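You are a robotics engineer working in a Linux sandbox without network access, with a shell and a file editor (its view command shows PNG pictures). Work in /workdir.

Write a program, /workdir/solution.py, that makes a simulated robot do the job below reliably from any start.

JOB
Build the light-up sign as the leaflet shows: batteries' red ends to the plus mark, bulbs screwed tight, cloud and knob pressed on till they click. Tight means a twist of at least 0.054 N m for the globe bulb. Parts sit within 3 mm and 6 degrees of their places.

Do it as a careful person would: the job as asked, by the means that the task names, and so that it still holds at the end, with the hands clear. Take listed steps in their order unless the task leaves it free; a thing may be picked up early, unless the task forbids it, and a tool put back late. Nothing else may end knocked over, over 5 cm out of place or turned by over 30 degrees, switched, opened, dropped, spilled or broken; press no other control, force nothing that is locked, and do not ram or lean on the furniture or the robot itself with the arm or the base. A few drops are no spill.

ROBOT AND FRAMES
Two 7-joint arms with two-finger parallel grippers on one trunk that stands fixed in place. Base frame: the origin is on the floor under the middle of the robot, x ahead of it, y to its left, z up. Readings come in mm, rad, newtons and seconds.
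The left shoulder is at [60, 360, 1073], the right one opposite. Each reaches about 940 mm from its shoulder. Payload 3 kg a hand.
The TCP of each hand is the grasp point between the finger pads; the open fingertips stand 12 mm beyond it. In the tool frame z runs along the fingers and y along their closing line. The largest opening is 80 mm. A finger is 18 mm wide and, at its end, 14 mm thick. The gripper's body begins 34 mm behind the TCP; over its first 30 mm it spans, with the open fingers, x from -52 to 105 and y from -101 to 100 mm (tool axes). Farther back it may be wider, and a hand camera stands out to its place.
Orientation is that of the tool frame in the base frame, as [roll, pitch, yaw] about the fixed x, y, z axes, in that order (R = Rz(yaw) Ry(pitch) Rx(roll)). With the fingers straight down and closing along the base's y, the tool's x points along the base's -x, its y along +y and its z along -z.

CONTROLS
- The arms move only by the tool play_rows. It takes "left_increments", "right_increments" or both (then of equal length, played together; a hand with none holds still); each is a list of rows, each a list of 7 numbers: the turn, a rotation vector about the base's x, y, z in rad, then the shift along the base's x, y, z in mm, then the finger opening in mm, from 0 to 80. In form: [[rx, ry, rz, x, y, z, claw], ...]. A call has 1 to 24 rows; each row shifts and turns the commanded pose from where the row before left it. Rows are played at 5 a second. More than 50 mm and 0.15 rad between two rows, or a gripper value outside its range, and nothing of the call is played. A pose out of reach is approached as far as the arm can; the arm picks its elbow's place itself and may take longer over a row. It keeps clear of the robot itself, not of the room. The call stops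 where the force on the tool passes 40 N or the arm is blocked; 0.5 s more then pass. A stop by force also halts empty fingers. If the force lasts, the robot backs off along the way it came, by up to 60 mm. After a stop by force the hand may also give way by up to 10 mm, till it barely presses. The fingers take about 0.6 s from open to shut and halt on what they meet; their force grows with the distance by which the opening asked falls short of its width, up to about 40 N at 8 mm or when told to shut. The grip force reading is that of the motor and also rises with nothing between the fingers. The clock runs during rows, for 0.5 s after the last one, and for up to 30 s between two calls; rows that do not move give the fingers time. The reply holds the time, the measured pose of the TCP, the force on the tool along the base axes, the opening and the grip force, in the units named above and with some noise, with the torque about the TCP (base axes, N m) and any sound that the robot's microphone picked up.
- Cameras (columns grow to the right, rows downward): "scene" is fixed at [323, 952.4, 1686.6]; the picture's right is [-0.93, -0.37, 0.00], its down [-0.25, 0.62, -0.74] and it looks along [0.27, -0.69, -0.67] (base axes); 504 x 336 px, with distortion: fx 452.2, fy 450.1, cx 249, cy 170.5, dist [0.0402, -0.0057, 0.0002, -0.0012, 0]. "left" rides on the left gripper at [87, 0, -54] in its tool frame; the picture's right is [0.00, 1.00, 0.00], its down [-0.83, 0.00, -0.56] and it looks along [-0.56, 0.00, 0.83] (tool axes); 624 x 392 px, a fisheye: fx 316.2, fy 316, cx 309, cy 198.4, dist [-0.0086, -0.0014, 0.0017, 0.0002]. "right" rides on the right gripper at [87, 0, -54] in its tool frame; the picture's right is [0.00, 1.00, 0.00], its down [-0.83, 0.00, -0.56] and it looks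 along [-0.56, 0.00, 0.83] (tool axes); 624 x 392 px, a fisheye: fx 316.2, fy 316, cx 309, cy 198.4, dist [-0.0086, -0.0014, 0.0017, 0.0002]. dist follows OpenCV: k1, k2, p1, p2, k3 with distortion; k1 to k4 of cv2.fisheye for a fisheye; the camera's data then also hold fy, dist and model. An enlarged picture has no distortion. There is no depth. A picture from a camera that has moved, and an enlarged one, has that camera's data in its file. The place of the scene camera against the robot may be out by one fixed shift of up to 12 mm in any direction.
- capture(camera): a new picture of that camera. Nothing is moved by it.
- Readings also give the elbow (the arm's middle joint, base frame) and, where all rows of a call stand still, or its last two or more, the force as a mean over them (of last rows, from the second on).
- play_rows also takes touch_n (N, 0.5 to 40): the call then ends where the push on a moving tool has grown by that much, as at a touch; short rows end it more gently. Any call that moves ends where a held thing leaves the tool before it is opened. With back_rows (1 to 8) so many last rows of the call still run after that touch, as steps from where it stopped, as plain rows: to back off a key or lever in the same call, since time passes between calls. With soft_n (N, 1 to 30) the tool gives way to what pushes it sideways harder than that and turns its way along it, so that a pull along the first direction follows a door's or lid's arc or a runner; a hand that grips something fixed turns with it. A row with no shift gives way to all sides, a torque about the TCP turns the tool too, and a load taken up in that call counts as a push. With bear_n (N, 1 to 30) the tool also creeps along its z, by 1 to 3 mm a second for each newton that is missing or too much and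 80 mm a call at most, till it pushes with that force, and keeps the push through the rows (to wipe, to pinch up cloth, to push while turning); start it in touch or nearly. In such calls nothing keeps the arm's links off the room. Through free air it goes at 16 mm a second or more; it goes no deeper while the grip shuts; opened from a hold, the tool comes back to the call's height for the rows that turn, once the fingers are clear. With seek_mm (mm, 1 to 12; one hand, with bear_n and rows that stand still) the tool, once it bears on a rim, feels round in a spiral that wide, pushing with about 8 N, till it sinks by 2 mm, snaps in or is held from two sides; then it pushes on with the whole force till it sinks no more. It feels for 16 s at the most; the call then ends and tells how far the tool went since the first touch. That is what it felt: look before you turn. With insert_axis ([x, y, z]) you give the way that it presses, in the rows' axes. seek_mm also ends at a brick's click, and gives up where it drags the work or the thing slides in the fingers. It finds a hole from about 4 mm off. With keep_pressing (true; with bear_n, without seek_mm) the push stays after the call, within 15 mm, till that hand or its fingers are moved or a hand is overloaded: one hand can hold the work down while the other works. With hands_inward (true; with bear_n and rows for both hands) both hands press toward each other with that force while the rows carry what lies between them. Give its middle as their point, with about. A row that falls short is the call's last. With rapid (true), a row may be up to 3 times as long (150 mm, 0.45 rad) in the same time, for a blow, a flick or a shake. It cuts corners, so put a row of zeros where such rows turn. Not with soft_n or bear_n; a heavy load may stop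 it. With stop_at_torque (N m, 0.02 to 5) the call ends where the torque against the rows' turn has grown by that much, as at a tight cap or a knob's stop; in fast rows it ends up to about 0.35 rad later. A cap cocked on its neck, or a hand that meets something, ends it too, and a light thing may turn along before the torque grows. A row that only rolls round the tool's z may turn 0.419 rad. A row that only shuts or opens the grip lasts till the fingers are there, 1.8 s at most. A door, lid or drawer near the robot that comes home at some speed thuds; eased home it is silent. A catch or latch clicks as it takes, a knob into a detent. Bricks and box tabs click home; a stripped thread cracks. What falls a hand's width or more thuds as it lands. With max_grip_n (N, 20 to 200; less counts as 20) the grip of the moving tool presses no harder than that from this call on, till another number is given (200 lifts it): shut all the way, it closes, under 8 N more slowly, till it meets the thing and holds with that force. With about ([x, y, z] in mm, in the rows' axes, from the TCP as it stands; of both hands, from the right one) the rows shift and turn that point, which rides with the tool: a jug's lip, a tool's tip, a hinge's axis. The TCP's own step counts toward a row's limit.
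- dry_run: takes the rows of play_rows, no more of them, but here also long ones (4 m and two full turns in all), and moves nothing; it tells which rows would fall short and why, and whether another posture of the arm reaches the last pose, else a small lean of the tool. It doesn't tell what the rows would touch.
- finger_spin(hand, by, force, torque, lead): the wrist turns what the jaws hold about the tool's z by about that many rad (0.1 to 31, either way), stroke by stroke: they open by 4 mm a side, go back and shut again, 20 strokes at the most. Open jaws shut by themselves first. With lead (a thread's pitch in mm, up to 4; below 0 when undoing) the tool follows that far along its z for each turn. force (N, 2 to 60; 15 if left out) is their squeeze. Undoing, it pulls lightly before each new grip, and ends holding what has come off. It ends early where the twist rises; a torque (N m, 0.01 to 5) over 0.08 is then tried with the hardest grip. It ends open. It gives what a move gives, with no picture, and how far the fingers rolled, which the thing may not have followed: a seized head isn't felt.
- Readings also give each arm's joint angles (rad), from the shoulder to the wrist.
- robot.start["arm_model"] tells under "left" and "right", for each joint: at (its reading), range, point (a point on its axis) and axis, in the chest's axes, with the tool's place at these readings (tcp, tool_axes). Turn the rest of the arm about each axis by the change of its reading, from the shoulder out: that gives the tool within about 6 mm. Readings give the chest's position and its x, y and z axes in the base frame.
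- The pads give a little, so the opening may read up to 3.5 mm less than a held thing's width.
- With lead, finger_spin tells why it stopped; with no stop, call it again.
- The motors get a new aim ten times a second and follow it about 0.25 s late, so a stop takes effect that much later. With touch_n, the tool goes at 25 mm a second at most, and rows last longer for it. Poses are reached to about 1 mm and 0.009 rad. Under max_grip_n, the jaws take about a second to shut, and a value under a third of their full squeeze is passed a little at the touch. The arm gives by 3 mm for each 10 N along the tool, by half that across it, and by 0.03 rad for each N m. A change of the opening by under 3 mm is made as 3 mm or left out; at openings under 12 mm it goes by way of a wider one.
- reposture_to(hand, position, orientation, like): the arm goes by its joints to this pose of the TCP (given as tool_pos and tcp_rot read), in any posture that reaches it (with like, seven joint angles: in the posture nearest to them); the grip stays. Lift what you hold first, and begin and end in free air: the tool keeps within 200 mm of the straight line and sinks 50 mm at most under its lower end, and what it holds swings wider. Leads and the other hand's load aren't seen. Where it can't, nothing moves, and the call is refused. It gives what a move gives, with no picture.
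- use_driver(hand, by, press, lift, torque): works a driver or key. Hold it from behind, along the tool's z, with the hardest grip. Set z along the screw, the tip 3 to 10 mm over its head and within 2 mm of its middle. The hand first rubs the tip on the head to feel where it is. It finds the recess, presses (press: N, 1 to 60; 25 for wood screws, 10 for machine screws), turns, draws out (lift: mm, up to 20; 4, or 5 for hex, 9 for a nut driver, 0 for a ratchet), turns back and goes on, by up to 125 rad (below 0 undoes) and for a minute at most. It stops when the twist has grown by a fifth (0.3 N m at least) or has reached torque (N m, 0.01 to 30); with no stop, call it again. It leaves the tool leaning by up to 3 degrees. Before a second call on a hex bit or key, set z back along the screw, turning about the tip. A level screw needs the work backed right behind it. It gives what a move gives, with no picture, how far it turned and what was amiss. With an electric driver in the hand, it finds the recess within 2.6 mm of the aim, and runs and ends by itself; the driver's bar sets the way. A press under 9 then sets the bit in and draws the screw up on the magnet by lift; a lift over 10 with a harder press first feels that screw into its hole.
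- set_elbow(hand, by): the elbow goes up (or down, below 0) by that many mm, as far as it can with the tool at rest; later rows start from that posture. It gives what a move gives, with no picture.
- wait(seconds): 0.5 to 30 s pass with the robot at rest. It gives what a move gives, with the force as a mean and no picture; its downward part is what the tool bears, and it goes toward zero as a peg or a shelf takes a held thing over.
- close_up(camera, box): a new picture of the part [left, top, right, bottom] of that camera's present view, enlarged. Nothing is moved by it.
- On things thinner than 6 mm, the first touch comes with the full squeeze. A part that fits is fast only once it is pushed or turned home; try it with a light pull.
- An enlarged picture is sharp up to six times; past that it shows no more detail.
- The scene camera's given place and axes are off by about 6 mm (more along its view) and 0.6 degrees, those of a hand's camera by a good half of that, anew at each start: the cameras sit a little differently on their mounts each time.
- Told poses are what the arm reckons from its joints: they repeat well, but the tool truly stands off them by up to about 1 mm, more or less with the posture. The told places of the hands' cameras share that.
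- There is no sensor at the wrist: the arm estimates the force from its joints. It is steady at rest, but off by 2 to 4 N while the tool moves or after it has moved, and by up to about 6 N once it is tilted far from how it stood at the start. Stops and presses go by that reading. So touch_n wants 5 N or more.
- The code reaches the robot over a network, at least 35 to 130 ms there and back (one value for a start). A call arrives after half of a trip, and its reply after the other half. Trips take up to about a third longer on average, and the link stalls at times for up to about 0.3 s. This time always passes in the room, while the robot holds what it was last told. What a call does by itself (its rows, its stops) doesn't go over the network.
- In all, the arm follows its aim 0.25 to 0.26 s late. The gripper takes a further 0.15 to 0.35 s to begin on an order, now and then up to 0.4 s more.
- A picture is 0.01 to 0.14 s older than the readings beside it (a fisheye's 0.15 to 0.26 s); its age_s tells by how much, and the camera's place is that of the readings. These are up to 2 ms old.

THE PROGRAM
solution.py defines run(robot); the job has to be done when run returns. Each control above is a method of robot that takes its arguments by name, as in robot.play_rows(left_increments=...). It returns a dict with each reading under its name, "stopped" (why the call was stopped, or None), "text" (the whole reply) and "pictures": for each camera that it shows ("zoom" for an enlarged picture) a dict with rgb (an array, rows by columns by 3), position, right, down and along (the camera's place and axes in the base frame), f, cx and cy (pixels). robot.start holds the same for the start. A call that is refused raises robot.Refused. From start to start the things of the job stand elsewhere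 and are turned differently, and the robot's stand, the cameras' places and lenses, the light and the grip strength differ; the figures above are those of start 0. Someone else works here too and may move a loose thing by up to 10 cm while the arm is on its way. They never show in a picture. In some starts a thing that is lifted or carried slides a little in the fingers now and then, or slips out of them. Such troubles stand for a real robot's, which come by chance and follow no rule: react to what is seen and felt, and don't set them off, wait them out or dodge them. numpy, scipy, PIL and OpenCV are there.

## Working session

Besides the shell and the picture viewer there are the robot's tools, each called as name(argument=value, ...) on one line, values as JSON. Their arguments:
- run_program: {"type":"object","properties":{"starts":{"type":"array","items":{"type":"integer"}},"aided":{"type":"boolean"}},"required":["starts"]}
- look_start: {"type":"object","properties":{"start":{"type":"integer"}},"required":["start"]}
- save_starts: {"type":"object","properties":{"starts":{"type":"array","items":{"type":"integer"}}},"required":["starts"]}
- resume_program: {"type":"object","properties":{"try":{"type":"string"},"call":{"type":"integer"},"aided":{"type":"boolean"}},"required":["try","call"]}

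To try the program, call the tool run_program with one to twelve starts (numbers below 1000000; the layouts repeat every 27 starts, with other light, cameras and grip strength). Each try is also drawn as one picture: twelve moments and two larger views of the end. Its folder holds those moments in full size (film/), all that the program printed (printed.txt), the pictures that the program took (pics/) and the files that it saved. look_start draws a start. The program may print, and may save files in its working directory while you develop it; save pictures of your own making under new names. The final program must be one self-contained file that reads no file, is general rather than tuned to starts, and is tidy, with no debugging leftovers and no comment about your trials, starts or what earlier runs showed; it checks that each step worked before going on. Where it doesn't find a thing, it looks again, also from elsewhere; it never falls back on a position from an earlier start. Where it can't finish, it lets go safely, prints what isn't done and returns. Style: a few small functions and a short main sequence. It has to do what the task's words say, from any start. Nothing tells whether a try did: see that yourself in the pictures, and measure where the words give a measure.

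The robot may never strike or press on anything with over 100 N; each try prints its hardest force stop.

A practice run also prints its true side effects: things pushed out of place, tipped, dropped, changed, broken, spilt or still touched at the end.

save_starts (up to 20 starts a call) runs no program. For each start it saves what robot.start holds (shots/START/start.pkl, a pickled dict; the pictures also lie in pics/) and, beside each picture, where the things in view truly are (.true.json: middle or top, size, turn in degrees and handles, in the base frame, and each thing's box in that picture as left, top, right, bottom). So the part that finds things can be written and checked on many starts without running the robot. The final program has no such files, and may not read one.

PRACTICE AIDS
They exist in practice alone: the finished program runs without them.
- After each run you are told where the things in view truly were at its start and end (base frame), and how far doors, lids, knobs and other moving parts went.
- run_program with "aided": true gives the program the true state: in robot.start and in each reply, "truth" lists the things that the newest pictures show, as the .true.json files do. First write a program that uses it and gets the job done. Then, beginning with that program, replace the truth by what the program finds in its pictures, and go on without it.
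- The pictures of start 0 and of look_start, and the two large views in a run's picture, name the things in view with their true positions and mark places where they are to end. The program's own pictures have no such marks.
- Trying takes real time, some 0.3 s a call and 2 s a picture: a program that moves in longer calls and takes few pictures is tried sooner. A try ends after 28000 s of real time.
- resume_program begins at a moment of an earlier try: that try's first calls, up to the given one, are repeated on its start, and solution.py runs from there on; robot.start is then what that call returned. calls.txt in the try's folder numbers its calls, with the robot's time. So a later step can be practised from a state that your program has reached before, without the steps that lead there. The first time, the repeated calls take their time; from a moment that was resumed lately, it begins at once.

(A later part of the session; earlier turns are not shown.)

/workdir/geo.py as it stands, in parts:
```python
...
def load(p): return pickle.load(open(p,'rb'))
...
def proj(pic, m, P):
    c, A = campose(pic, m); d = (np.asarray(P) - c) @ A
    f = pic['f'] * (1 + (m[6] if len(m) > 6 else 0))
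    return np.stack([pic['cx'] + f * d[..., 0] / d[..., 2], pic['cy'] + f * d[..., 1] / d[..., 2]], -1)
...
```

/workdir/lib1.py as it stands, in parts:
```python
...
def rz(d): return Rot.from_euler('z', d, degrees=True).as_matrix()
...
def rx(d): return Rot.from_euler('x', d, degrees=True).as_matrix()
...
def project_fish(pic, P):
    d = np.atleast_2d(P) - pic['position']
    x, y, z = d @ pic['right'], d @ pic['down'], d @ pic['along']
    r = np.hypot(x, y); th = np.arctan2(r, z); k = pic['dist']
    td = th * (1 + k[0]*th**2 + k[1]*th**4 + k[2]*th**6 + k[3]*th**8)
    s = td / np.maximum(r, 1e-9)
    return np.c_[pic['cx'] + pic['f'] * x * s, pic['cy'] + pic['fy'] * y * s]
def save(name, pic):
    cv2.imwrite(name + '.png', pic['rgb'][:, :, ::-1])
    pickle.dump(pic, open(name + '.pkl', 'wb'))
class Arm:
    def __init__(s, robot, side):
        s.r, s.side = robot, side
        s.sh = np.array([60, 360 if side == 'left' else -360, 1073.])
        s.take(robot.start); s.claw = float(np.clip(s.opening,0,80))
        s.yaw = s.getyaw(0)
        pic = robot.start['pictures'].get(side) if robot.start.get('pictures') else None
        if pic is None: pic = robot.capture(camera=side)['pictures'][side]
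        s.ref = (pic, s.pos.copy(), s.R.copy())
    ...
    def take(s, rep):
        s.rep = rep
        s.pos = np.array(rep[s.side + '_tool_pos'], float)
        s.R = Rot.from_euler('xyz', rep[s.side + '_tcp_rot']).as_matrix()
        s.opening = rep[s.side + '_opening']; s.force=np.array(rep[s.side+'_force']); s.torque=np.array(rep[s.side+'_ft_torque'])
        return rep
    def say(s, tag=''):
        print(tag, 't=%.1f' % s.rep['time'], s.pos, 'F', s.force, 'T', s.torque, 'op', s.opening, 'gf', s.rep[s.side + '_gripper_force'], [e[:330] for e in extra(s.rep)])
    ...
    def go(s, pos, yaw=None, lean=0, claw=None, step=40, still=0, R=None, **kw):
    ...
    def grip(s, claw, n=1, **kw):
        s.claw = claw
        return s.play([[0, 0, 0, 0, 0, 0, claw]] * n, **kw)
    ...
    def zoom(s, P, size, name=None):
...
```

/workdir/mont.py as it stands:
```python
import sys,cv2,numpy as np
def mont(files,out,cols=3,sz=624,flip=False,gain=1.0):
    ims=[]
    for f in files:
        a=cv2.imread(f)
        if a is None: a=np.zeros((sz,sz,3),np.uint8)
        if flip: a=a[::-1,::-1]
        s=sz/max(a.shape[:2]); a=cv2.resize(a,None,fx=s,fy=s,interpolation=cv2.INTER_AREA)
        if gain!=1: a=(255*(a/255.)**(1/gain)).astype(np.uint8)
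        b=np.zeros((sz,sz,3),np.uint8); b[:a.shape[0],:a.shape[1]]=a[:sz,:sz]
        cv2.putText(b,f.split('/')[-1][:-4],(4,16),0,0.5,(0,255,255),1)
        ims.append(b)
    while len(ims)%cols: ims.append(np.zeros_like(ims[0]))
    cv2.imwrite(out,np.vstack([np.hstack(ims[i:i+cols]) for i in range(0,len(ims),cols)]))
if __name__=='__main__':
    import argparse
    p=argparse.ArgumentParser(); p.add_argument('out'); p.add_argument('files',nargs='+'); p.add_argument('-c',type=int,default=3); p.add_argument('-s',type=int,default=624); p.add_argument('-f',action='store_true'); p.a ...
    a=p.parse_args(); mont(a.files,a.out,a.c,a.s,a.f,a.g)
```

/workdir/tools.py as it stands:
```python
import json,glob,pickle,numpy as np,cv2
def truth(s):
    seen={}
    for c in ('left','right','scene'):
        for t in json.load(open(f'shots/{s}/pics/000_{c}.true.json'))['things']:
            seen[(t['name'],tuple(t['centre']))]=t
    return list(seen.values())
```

View /workdir/pics/v1.png

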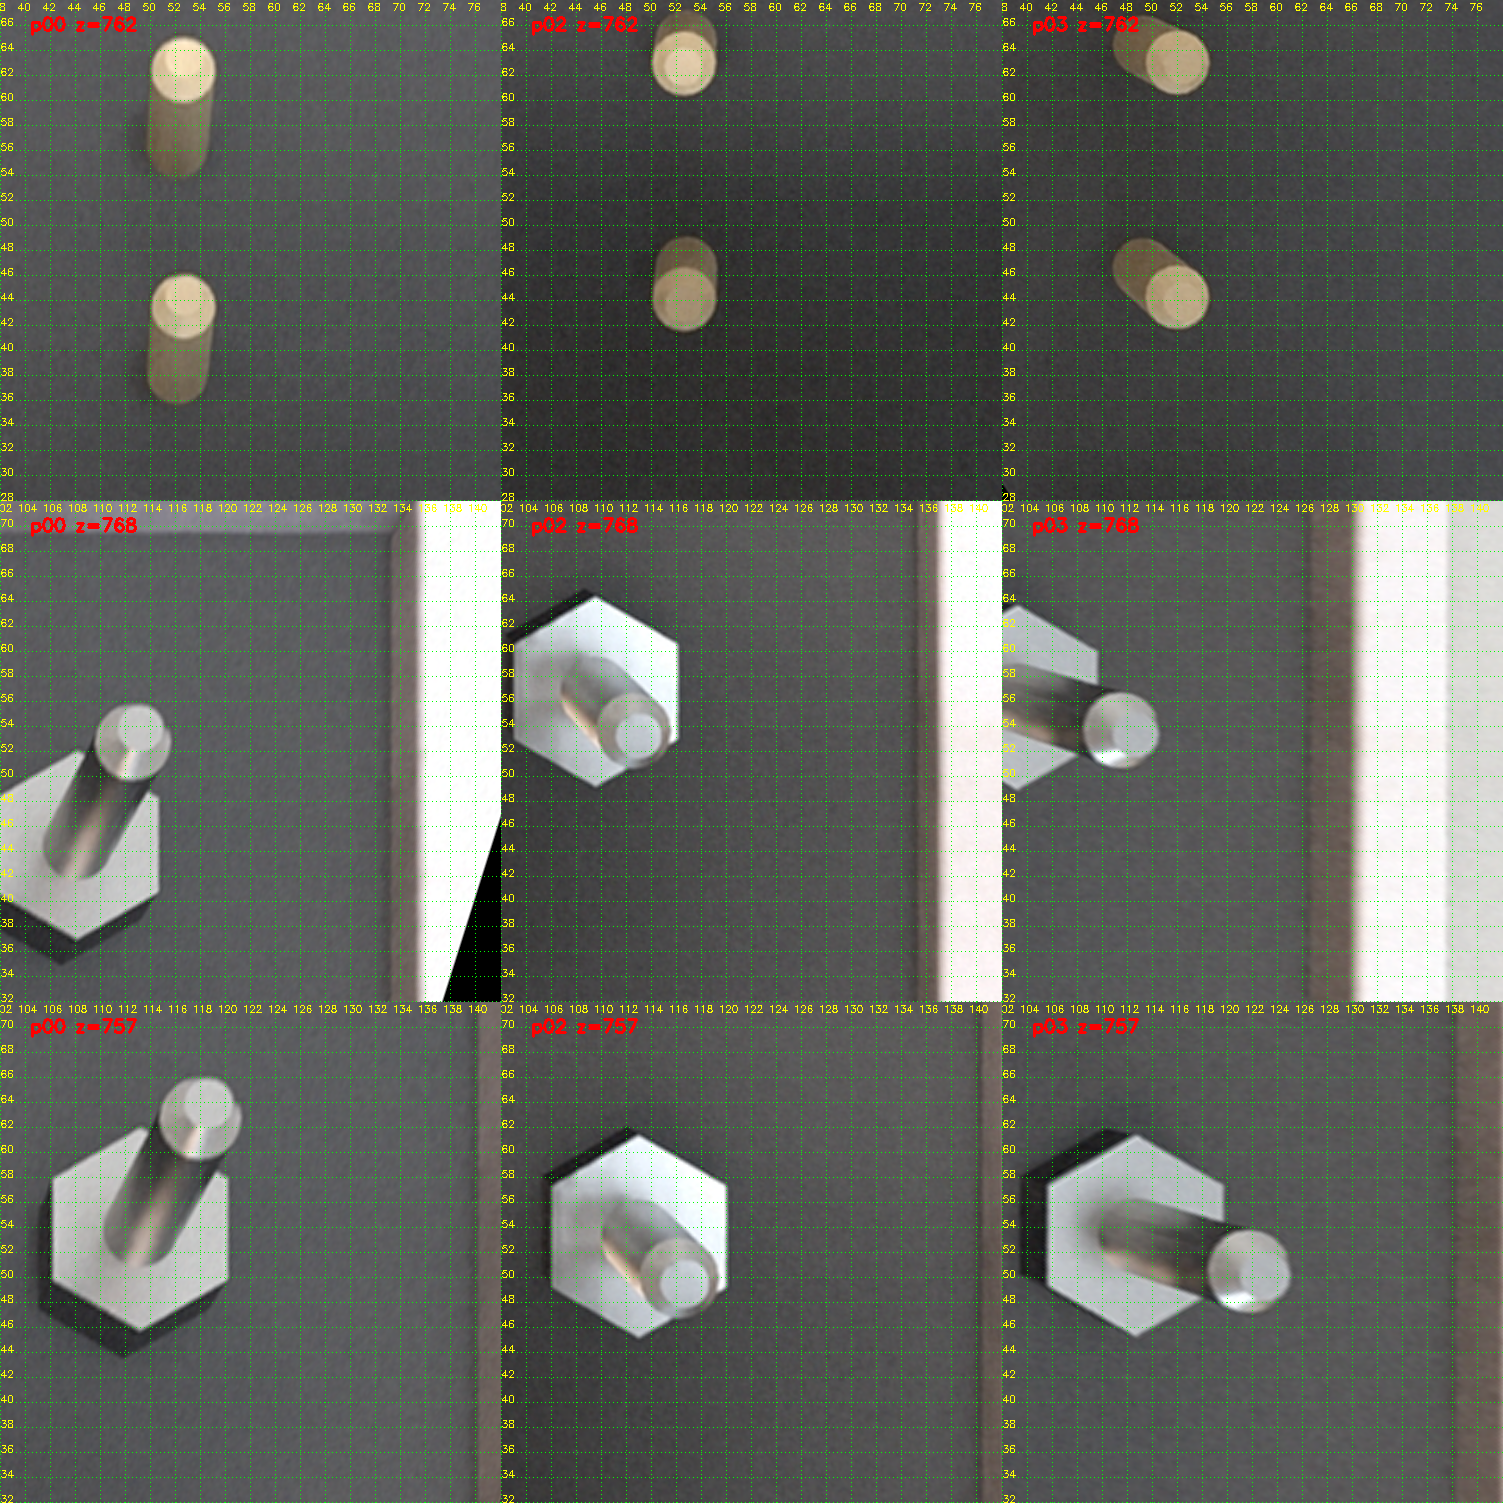

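View /workdir/pics/v2.png

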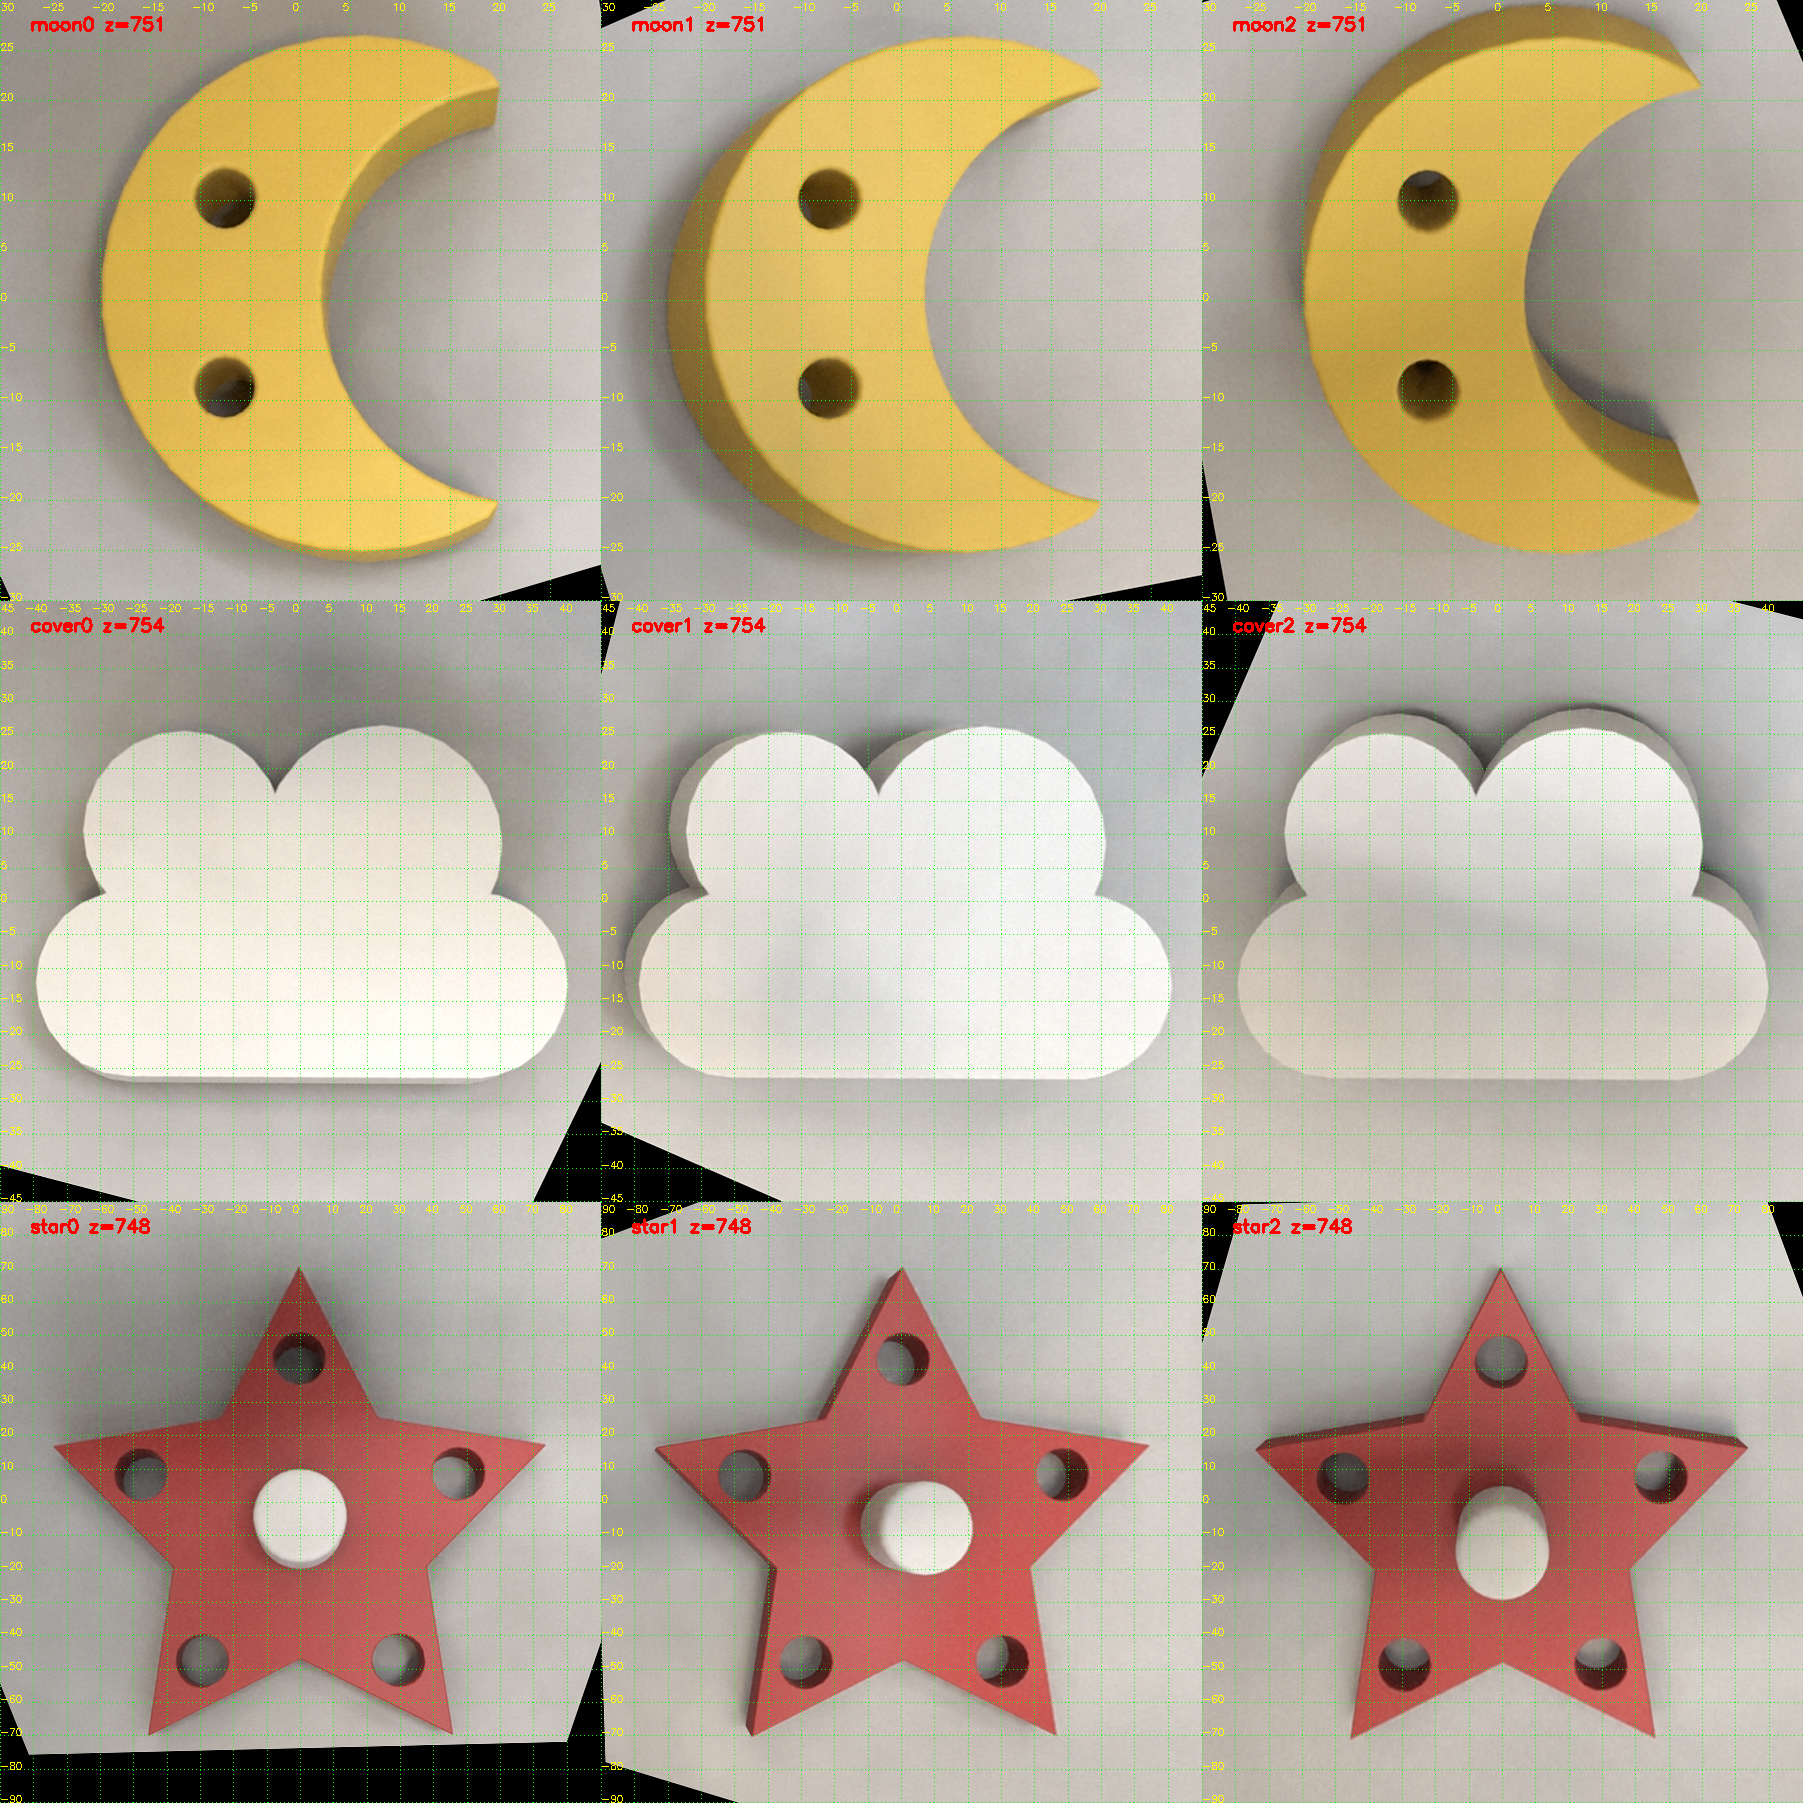

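```bash
cd /workdir
cat lib1.py > solution.py; cat >> solution.py <<'E'
def run(robot):
    L = Arm(robot, 'left'); R = Arm(robot, 'right')
    T = {t['name']: t for t in robot.start['truth']}
    R.go([600, -170, 1000], 90, still=2)
    bulbs = sorted([t for t in robot.start['truth'] if t['name'] == 'globe bulb'], key=lambda t: t['centre'][0])
    for nm, off, yaw, z, op in (('cloud cover', [-3.5, 0, 0], T['cloud cover']['yaw'], 757, 75), ('dimmer knob', [0, 0, 0], 0, 756, 45), ('bulb', [0, 0, 0], 0, 773, 45)):
        t = T[nm] if nm != 'bulb' else bulbs[0]
        if nm == 'bulb': R.go([560, -450, 1050], 90)
        P = np.array(t['centre']) + rz(t['yaw']) @ off; P[2] = z
        L.go(P + [0, 0, 60], yaw, claw=op, still=2); L.go(P, yaw, still=1); L.say('down')
        L.grip(0, max_grip_n=25); L.say('grip')
        L.go(P + [0, 0, 60], still=2); L.say('up'); L.zoom(L.pos, 110, nm[:4] + '_held')
        L.go([600, 30, 950], yaw)
        R0 = L.R.copy()
        if nm == 'bulb': R.go([600, -170, 1000], 90, still=2)
        for k, ang in enumerate((-20, -70, -110)):
            L.go([600, 30, 950], R=rx(ang) @ R0, still=2); L.say('tilt')
            R.take(L.rep); pic = R.zoom(L.pos + 10 * L.R[:, 2], 90, nm[:4] + '_%d' % k); pic['other'] = (L.pos, L.R); save(nm[:4] + '_%d' % k, pic)
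        L.go([600, 30, 950], R=R0)
        if nm == 'bulb': R.go([560, -450, 1050], 90)
        L.go(P + [0, 0, 60], yaw); L.go(P + [0, 0, 0.5], still=1); L.grip(op); L.go(P + [0, 0, 60])
E
```

```text
(no output)
```

run_program(starts=[2], aided=true)

```text
start 2: the program ran to its end; ended at 83 s after 55 calls; force stops 2, the hardest at 105 N; side effects: none; picture: runs/007_start2/film.png
truly, at the start (base frame, mm): sign board middle [766.0, 85.0, 757.0], turned -89.0 degrees; large star middle [795.0, 355.0, 751.0], turned -92.0 degrees; crescent moon middle [637.0, 379.0, 745.0], turned -107.0 degrees; globe bulb middle [581.0, -136.0, 767.0], turned -90.0 degrees; globe bulb middle [636.0, -136.0, 767.0], turned -90.0 degrees; globe bulb middle [691.0, -136.0, 767.0], turned -90.0 degrees; globe bulb middle [746.0, -137.0, 767.0], turned -90.0 degrees; globe bulb middle [801.0, -137.0, 767.0], turned -90.0 degrees; small battery middle [578.0, 75.0, 751.0], turned -87.0 degrees; small battery middle [620.0, 77.0, 751.0], turned -87.0 degrees; cloud cover middle [599.0, 206.0, 747.0], turned -76.0 degrees; dimmer knob middle [584.0, 20.0, 748.0], turned -54.0 degrees; bulb holder middle [691.0, -136.0, 749.0], turned -90.0 degrees; battery rest middle [599.0, 76.0, 744.0], turned -87.0 degrees
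truly, at the end (base frame, mm): sign board middle [766.0, 85.0, 757.0], turned -89.0 degrees; large star middle [795.0, 355.0, 751.0], turned -92.0 degrees; crescent moon middle [637.0, 379.0, 745.0], turned -107.0 degrees; globe bulb middle [580.0, -136.0, 767.0], turned -91.0 degrees; globe bulb middle [636.0, -136.0, 767.0], turned -90.0 degrees; globe bulb middle [691.0, -136.0, 767.0], turned -90.0 degrees; globe bulb middle [746.0, -137.0, 767.0], turned -90.0 degrees; globe bulb middle [801.0, -137.0, 767.0], turned -90.0 degrees; small battery middle [579.0, 79.0, 751.0], turned -88.0 degrees; small battery middle [621.0, 78.0, 751.0], turned -88.0 degrees; cloud cover middle [602.0, 206.0, 747.0], turned -77.0 degrees; dimmer knob middle [585.0, 20.0, 748.0], turned -55.0 degrees; bulb holder middle [691.0, -136.0, 749.0], turned -90.0 degrees; battery rest middle [600.0, 77.0, 744.0], turned -88.0 degrees
tilt t=16.9 [600.3  30.4 949.9] F [-1.8 -1.9  1.5] T [0.06 0.16 0.13] op 50.2 gf 22.8 []
tilt t=19.1 [599.8  30.4 950.3] F [-0.8 -1.7  1.3] T [-0.36  0.37  0.19] op 50.2 gf 23.3 []
STOP t=32.8 [583.8  18.8 767.6] F [-2.7  1.1  6.6] T [ 0.21 -0.02  0.07] op 45.2 gf 0.0 ['stops so far: 1, the hardest at 50 N', 'stopped in row 3 (left hand): the force on the tool passed its limit at 50 N (the readings are from after the stop); the commanded pose is now the measured one']
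down t=32.8 [583.8  18.8 767.6] F [-2.7  1.1  6.6] T [ 0.21 -0.02  0.07] op 45.2 gf 0.0 ['stops so far: 1, the hardest at 50 N', 'stopped in row 3 (left hand): the force on the tool passed its limit at 50 N (the readings are from after the stop); the commanded pose is now the measured one']
grip t=34.4 [583.6  19.  766. ] F [-0.3  0.5  1.1] T [ 0.08 -0.02  0.06] op 22.3 gf 23.7 ['stops so far: 1, the hardest at 50 N']
up t=35.8 [584.1  20.8 816. ] F [-0.7 -0.3  0.4] T [-0.04 -0.07 -0.01] op 22.3 gf 23.7 ['stops so far: 1, the hardest at 50 N']
tilt t=39.0 [600.2  29.7 950.2] F [-1.2 -1.6 -0.7] T [-0.02 -0.08 -0.09] op 22.3 gf 24.2 ['stops so far: 1, the hardest at 50 N']
tilt t=41.6 [600.1  29.2 949.7] F [-2.2 -1.7  0.7] T [-0.06  0.12  0.09] op 22.3 gf 23.4 ['stops so far: 1, the hardest at 50 N']
tilt t=43.8 [599.9  30.8 950.3] F [-1.1 -0.5  1. ] T [-0.42  0.33  0.02] op 22.3 gf 23.6 ['stops so far: 1, the hardest at 50 N']
STOP t=50.2 [584.8  20.  764.3] F [-0.1 -0.2  1.3] T [-0.02  0.01  0.05] op 22.6 gf 25.1 ['stops so far: 2, the hardest at 105 N', 'stopped in row 3 (left hand): the force on the tool passed its limit at 105 N (the readings are from after the stop); the commanded pose is now the measured one']
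down t=57.8 [ 581.2 -136.3  772.5] F [-1.3  0.   0.1] T [ 0.04 -0.18 -0.07] op 44.5 gf 0.1 ['stops so far: 2, the hardest at 105 N']
grip t=59.4 [ 581.2 -136.3  772.6] F [-1.2 -0.2  0.3] T [ 0.06 -0.18 -0.08] op 24.7 gf 23.9 ['stops so far: 2, the hardest at 105 N']
up t=60.8 [ 581.4 -135.7  833.3] F [-1.3 -0.2  0.2] T [ 0.14 -0.08 -0.07] op 24.7 gf 24.3 ['stops so far: 2, the hardest at 105 N']
tilt t=67.0 [600.2  29.7 950.1] F [-1.5 -0.9 -0.3] T [ 0.05 -0.05 -0.01] op 24.7 gf 23.5 ['stops so far: 2, the hardest at 105 N']
tilt t=69.6 [599.7  29.3 949.4] F [-1.5 -1.   1.2] T [-0.06  0.21  0.09] op 24.7 gf 23.4 ['stops so far: 2, the hardest at 105 N']
tilt t=71.8 [600.4  30.3 950.4] F [-1.2 -1.8  1.8] T [-0.43  0.37  0.13] op 24.7 gf 24.7 ['stops so far: 2, the hardest at 105 N']
```

```bash
cd /workdir; d=runs/007_start2; python3 mont.py pics/v1.png $d/{clou,dimm,bulb}_{held,0,1,2}.png -c 4 -s 460 -g 1.3; head -8 $d/printed.txt
```

```text
down t=7.7 [598.5 209.3 757.4] F [-2.4 -0.8  0.3] T [ 0.17 -0.2   0.  ] op 75.0 gf 0.0 []
grip t=9.3 [598.4 209.3 757.4] F [-2.5 -1.   0.2] T [ 0.19 -0.2   0.  ] op 50.3 gf 23.0 []
up t=10.7 [598.4 209.1 817.5] F [-1.7 -1.1 -1.2] T [ 0.2  -0.13 -0.14] op 50.2 gf 23.0 []
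tilt t=14.3 [599.8  29.4 949.9] F [-2.3 -0.7  1.8] T [-0.03 -0.17  0.  ] op 50.2 gf 22.8 []
tilt t=16.9 [600.3  30.4 949.9] F [-1.8 -1.9  1.5] T [0.06 0.16 0.13] op 50.2 gf 22.8 []
tilt t=19.1 [599.8  30.4 950.3] F [-0.8 -1.7  1.3] T [-0.36  0.37  0.19] op 50.2 gf 23.3 []
STOP t=32.8 [583.8  18.8 767.6] F [-2.7  1.1  6.6] T [ 0.21 -0.02  0.07] op 45.2 gf 0.0 ['stops so far: 1, the hardest at 50 N', 'stopped in row 3 (left hand): the force on the tool passed its limit at 50 N (the readings are from after the stop); the commanded pose is now the measured one']
down t=32.8 [583.8  18.8 767.6] F [-2.7  1.1  6.6] T [ 0.21 -0.02  0.07] op 45.2 gf 0.0 ['stops so far: 1, the hardest at 50 N', 'stopped in row 3 (left hand): the force on the tool passed its limit at 50 N (the readings are from after the stop); the commanded pose is now the measured one']
```

View /workdir/pics/v1.png

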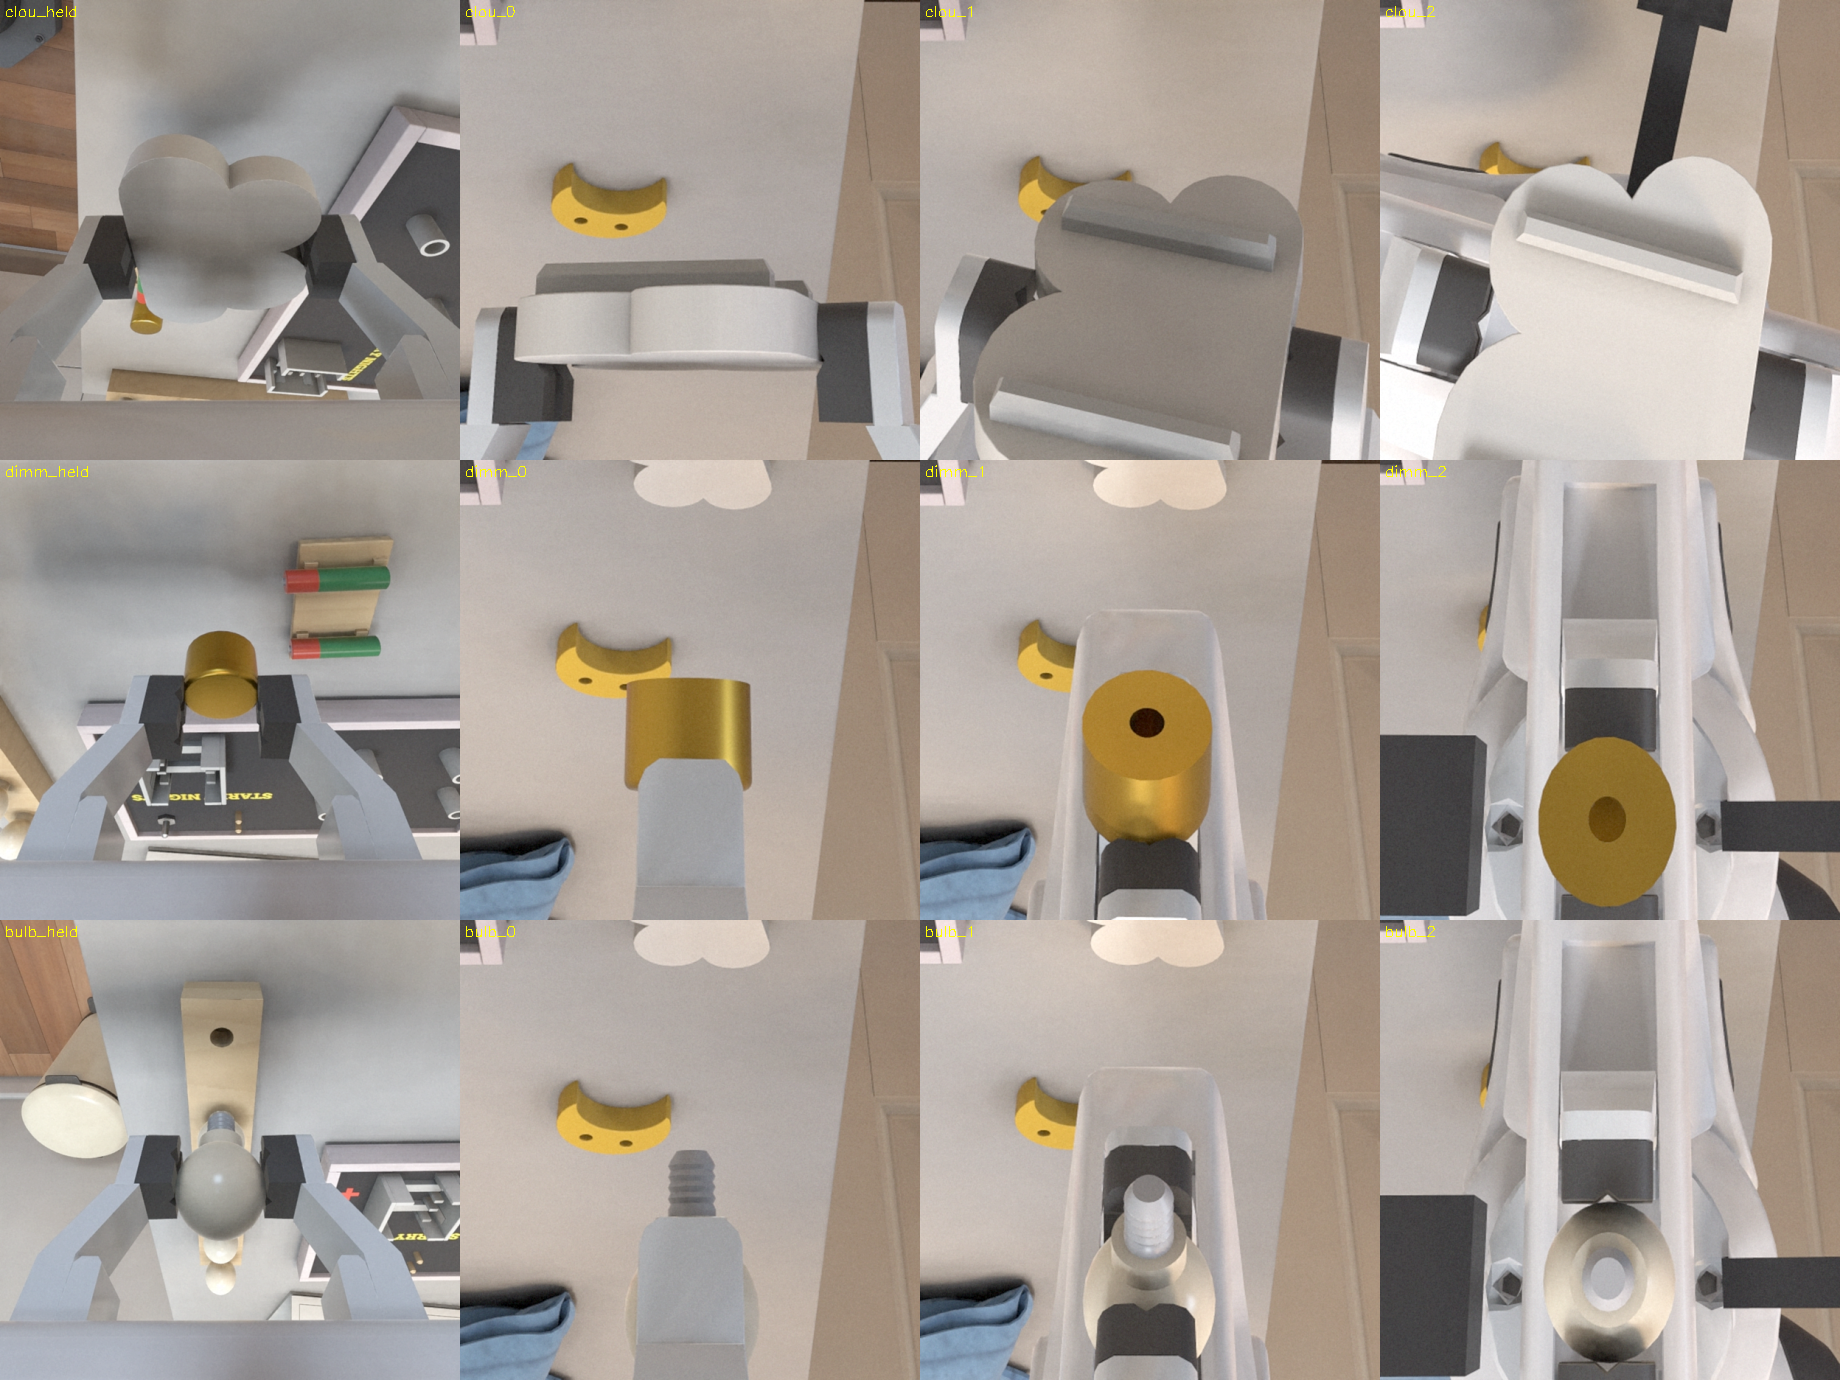

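```bash
cd /workdir; cat > t4.py <<'E'
from geo import *
d='runs/007_start2/'
def osheet(n,origin,A,half,res,step=5,m=np.zeros(6)):
    p=load(d+n+'.pkl'); pos,R=p['other']
    g=np.arange(-half,half+res/2,res); U,V=np.meshgrid(g,-g)
    P=(U[...,None]*A[0]+V[...,None]*A[1]+origin)@R.T+pos
    uv=proj(p,m,P).astype(np.float32); o=cv2.remap(p['rgb'],uv[...,0],uv[...,1],cv2.INTER_CUBIC)[:,:,::-1].copy()
    for gg in np.arange(-(half//step)*step,half,step):
        q=int(round((gg+half)/res)); o[::4,q]=(0,255,0); cv2.putText(o,'%d'%gg,(q-8,10),0,0.33,(0,0,255))
        q=min(int(round((half-gg)/res)),len(o)-1); o[q,::4]=(0,255,0); cv2.putText(o,'%d'%gg,(0,q),0,0.33,(0,0,255))
    return o
X,Y,Z=np.eye(3)
a=[osheet('clou_2',np.array([-8,0,z]),(-X,Y),42,0.14) for z in (11.4,17.4)]+[osheet('clou_1',np.array([-8,0,11.4]),(-X,Y),42,0.14)]
b=[osheet('bulb_0',np.array([0,0,6]),(X,-Z),21,0.07,2),osheet('bulb_1',np.array([0,0,6]),(X,-Z),21,0.07,2),osheet('clou_0',np.array([20,0,6]),(Y,-Z),42,0.14)]
cv2.imwrite('pics/v1.png',np.vstack([np.hstack(a),np.hstack(b)]))
E
python3 t4.py
```

```text
(no output)
```

View /workdir/pics/v1.png

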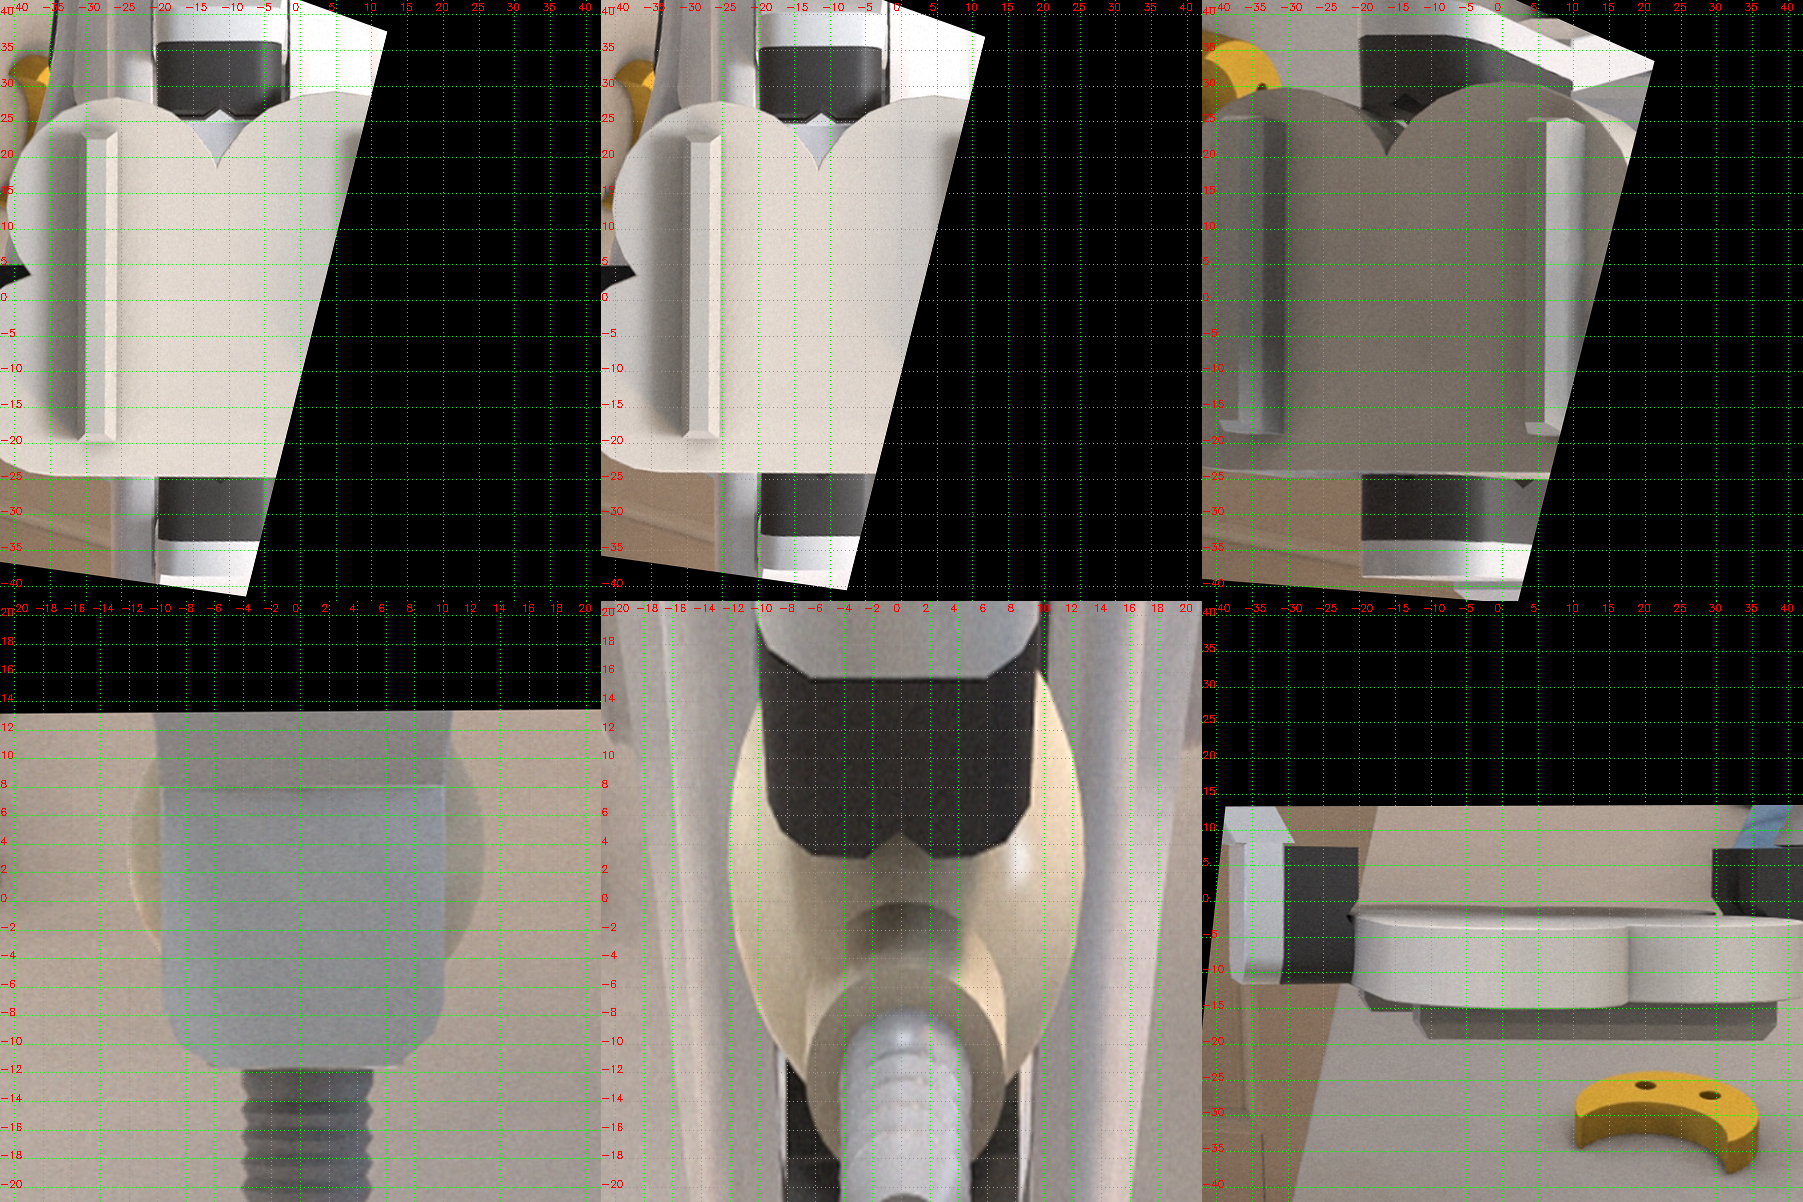

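```bash
cd /workdir
python3 - <<'E'
from geo import *
import json
from tools import truth
# table edges and cloth from start pictures
ims=[]
for s in (0,2,4,5,9,12):
    d=pickle.load(open(f'shots/{s}/start.pkl','rb')); p=d['pictures']['left']
    X,Y=np.meshgrid(np.arange(1050,430,-2.),np.arange(800,-330,-2.),indexing='ij')
    o=0
    P=np.stack([X,Y,0*X+740],-1).reshape(-1,3)
    out=[]
    for c in ('left','right'):
        p=d['pictures'][c]; uv=project_fish(p,P).reshape(*X.shape,2).astype(np.float32)
        out.append(cv2.remap(p['rgb'],uv[...,0],uv[...,1],cv2.INTER_LINEAR)[:,:,::-1])
    o=np.where((Y>0)[...,None],out[0],out[1]).copy()
    for x in range(500,1001,100): o[(1050-x)//2,::4]=(0,255,0); cv2.putText(o,str(x),(0,(1050-x)//2),0,0.35,(0,0,255))
    for y in range(-300,701,100): o[::4,(800-y)//2]=(0,255,0); cv2.putText(o,str(y),((800-y)//2,10),0,0.35,(0,0,255))
    ims.append(o)
cv2.imwrite('pics/v1.png',np.vstack([np.hstack(ims[:3]),np.hstack(ims[3:])]))
E
```

```text
(no output)
```

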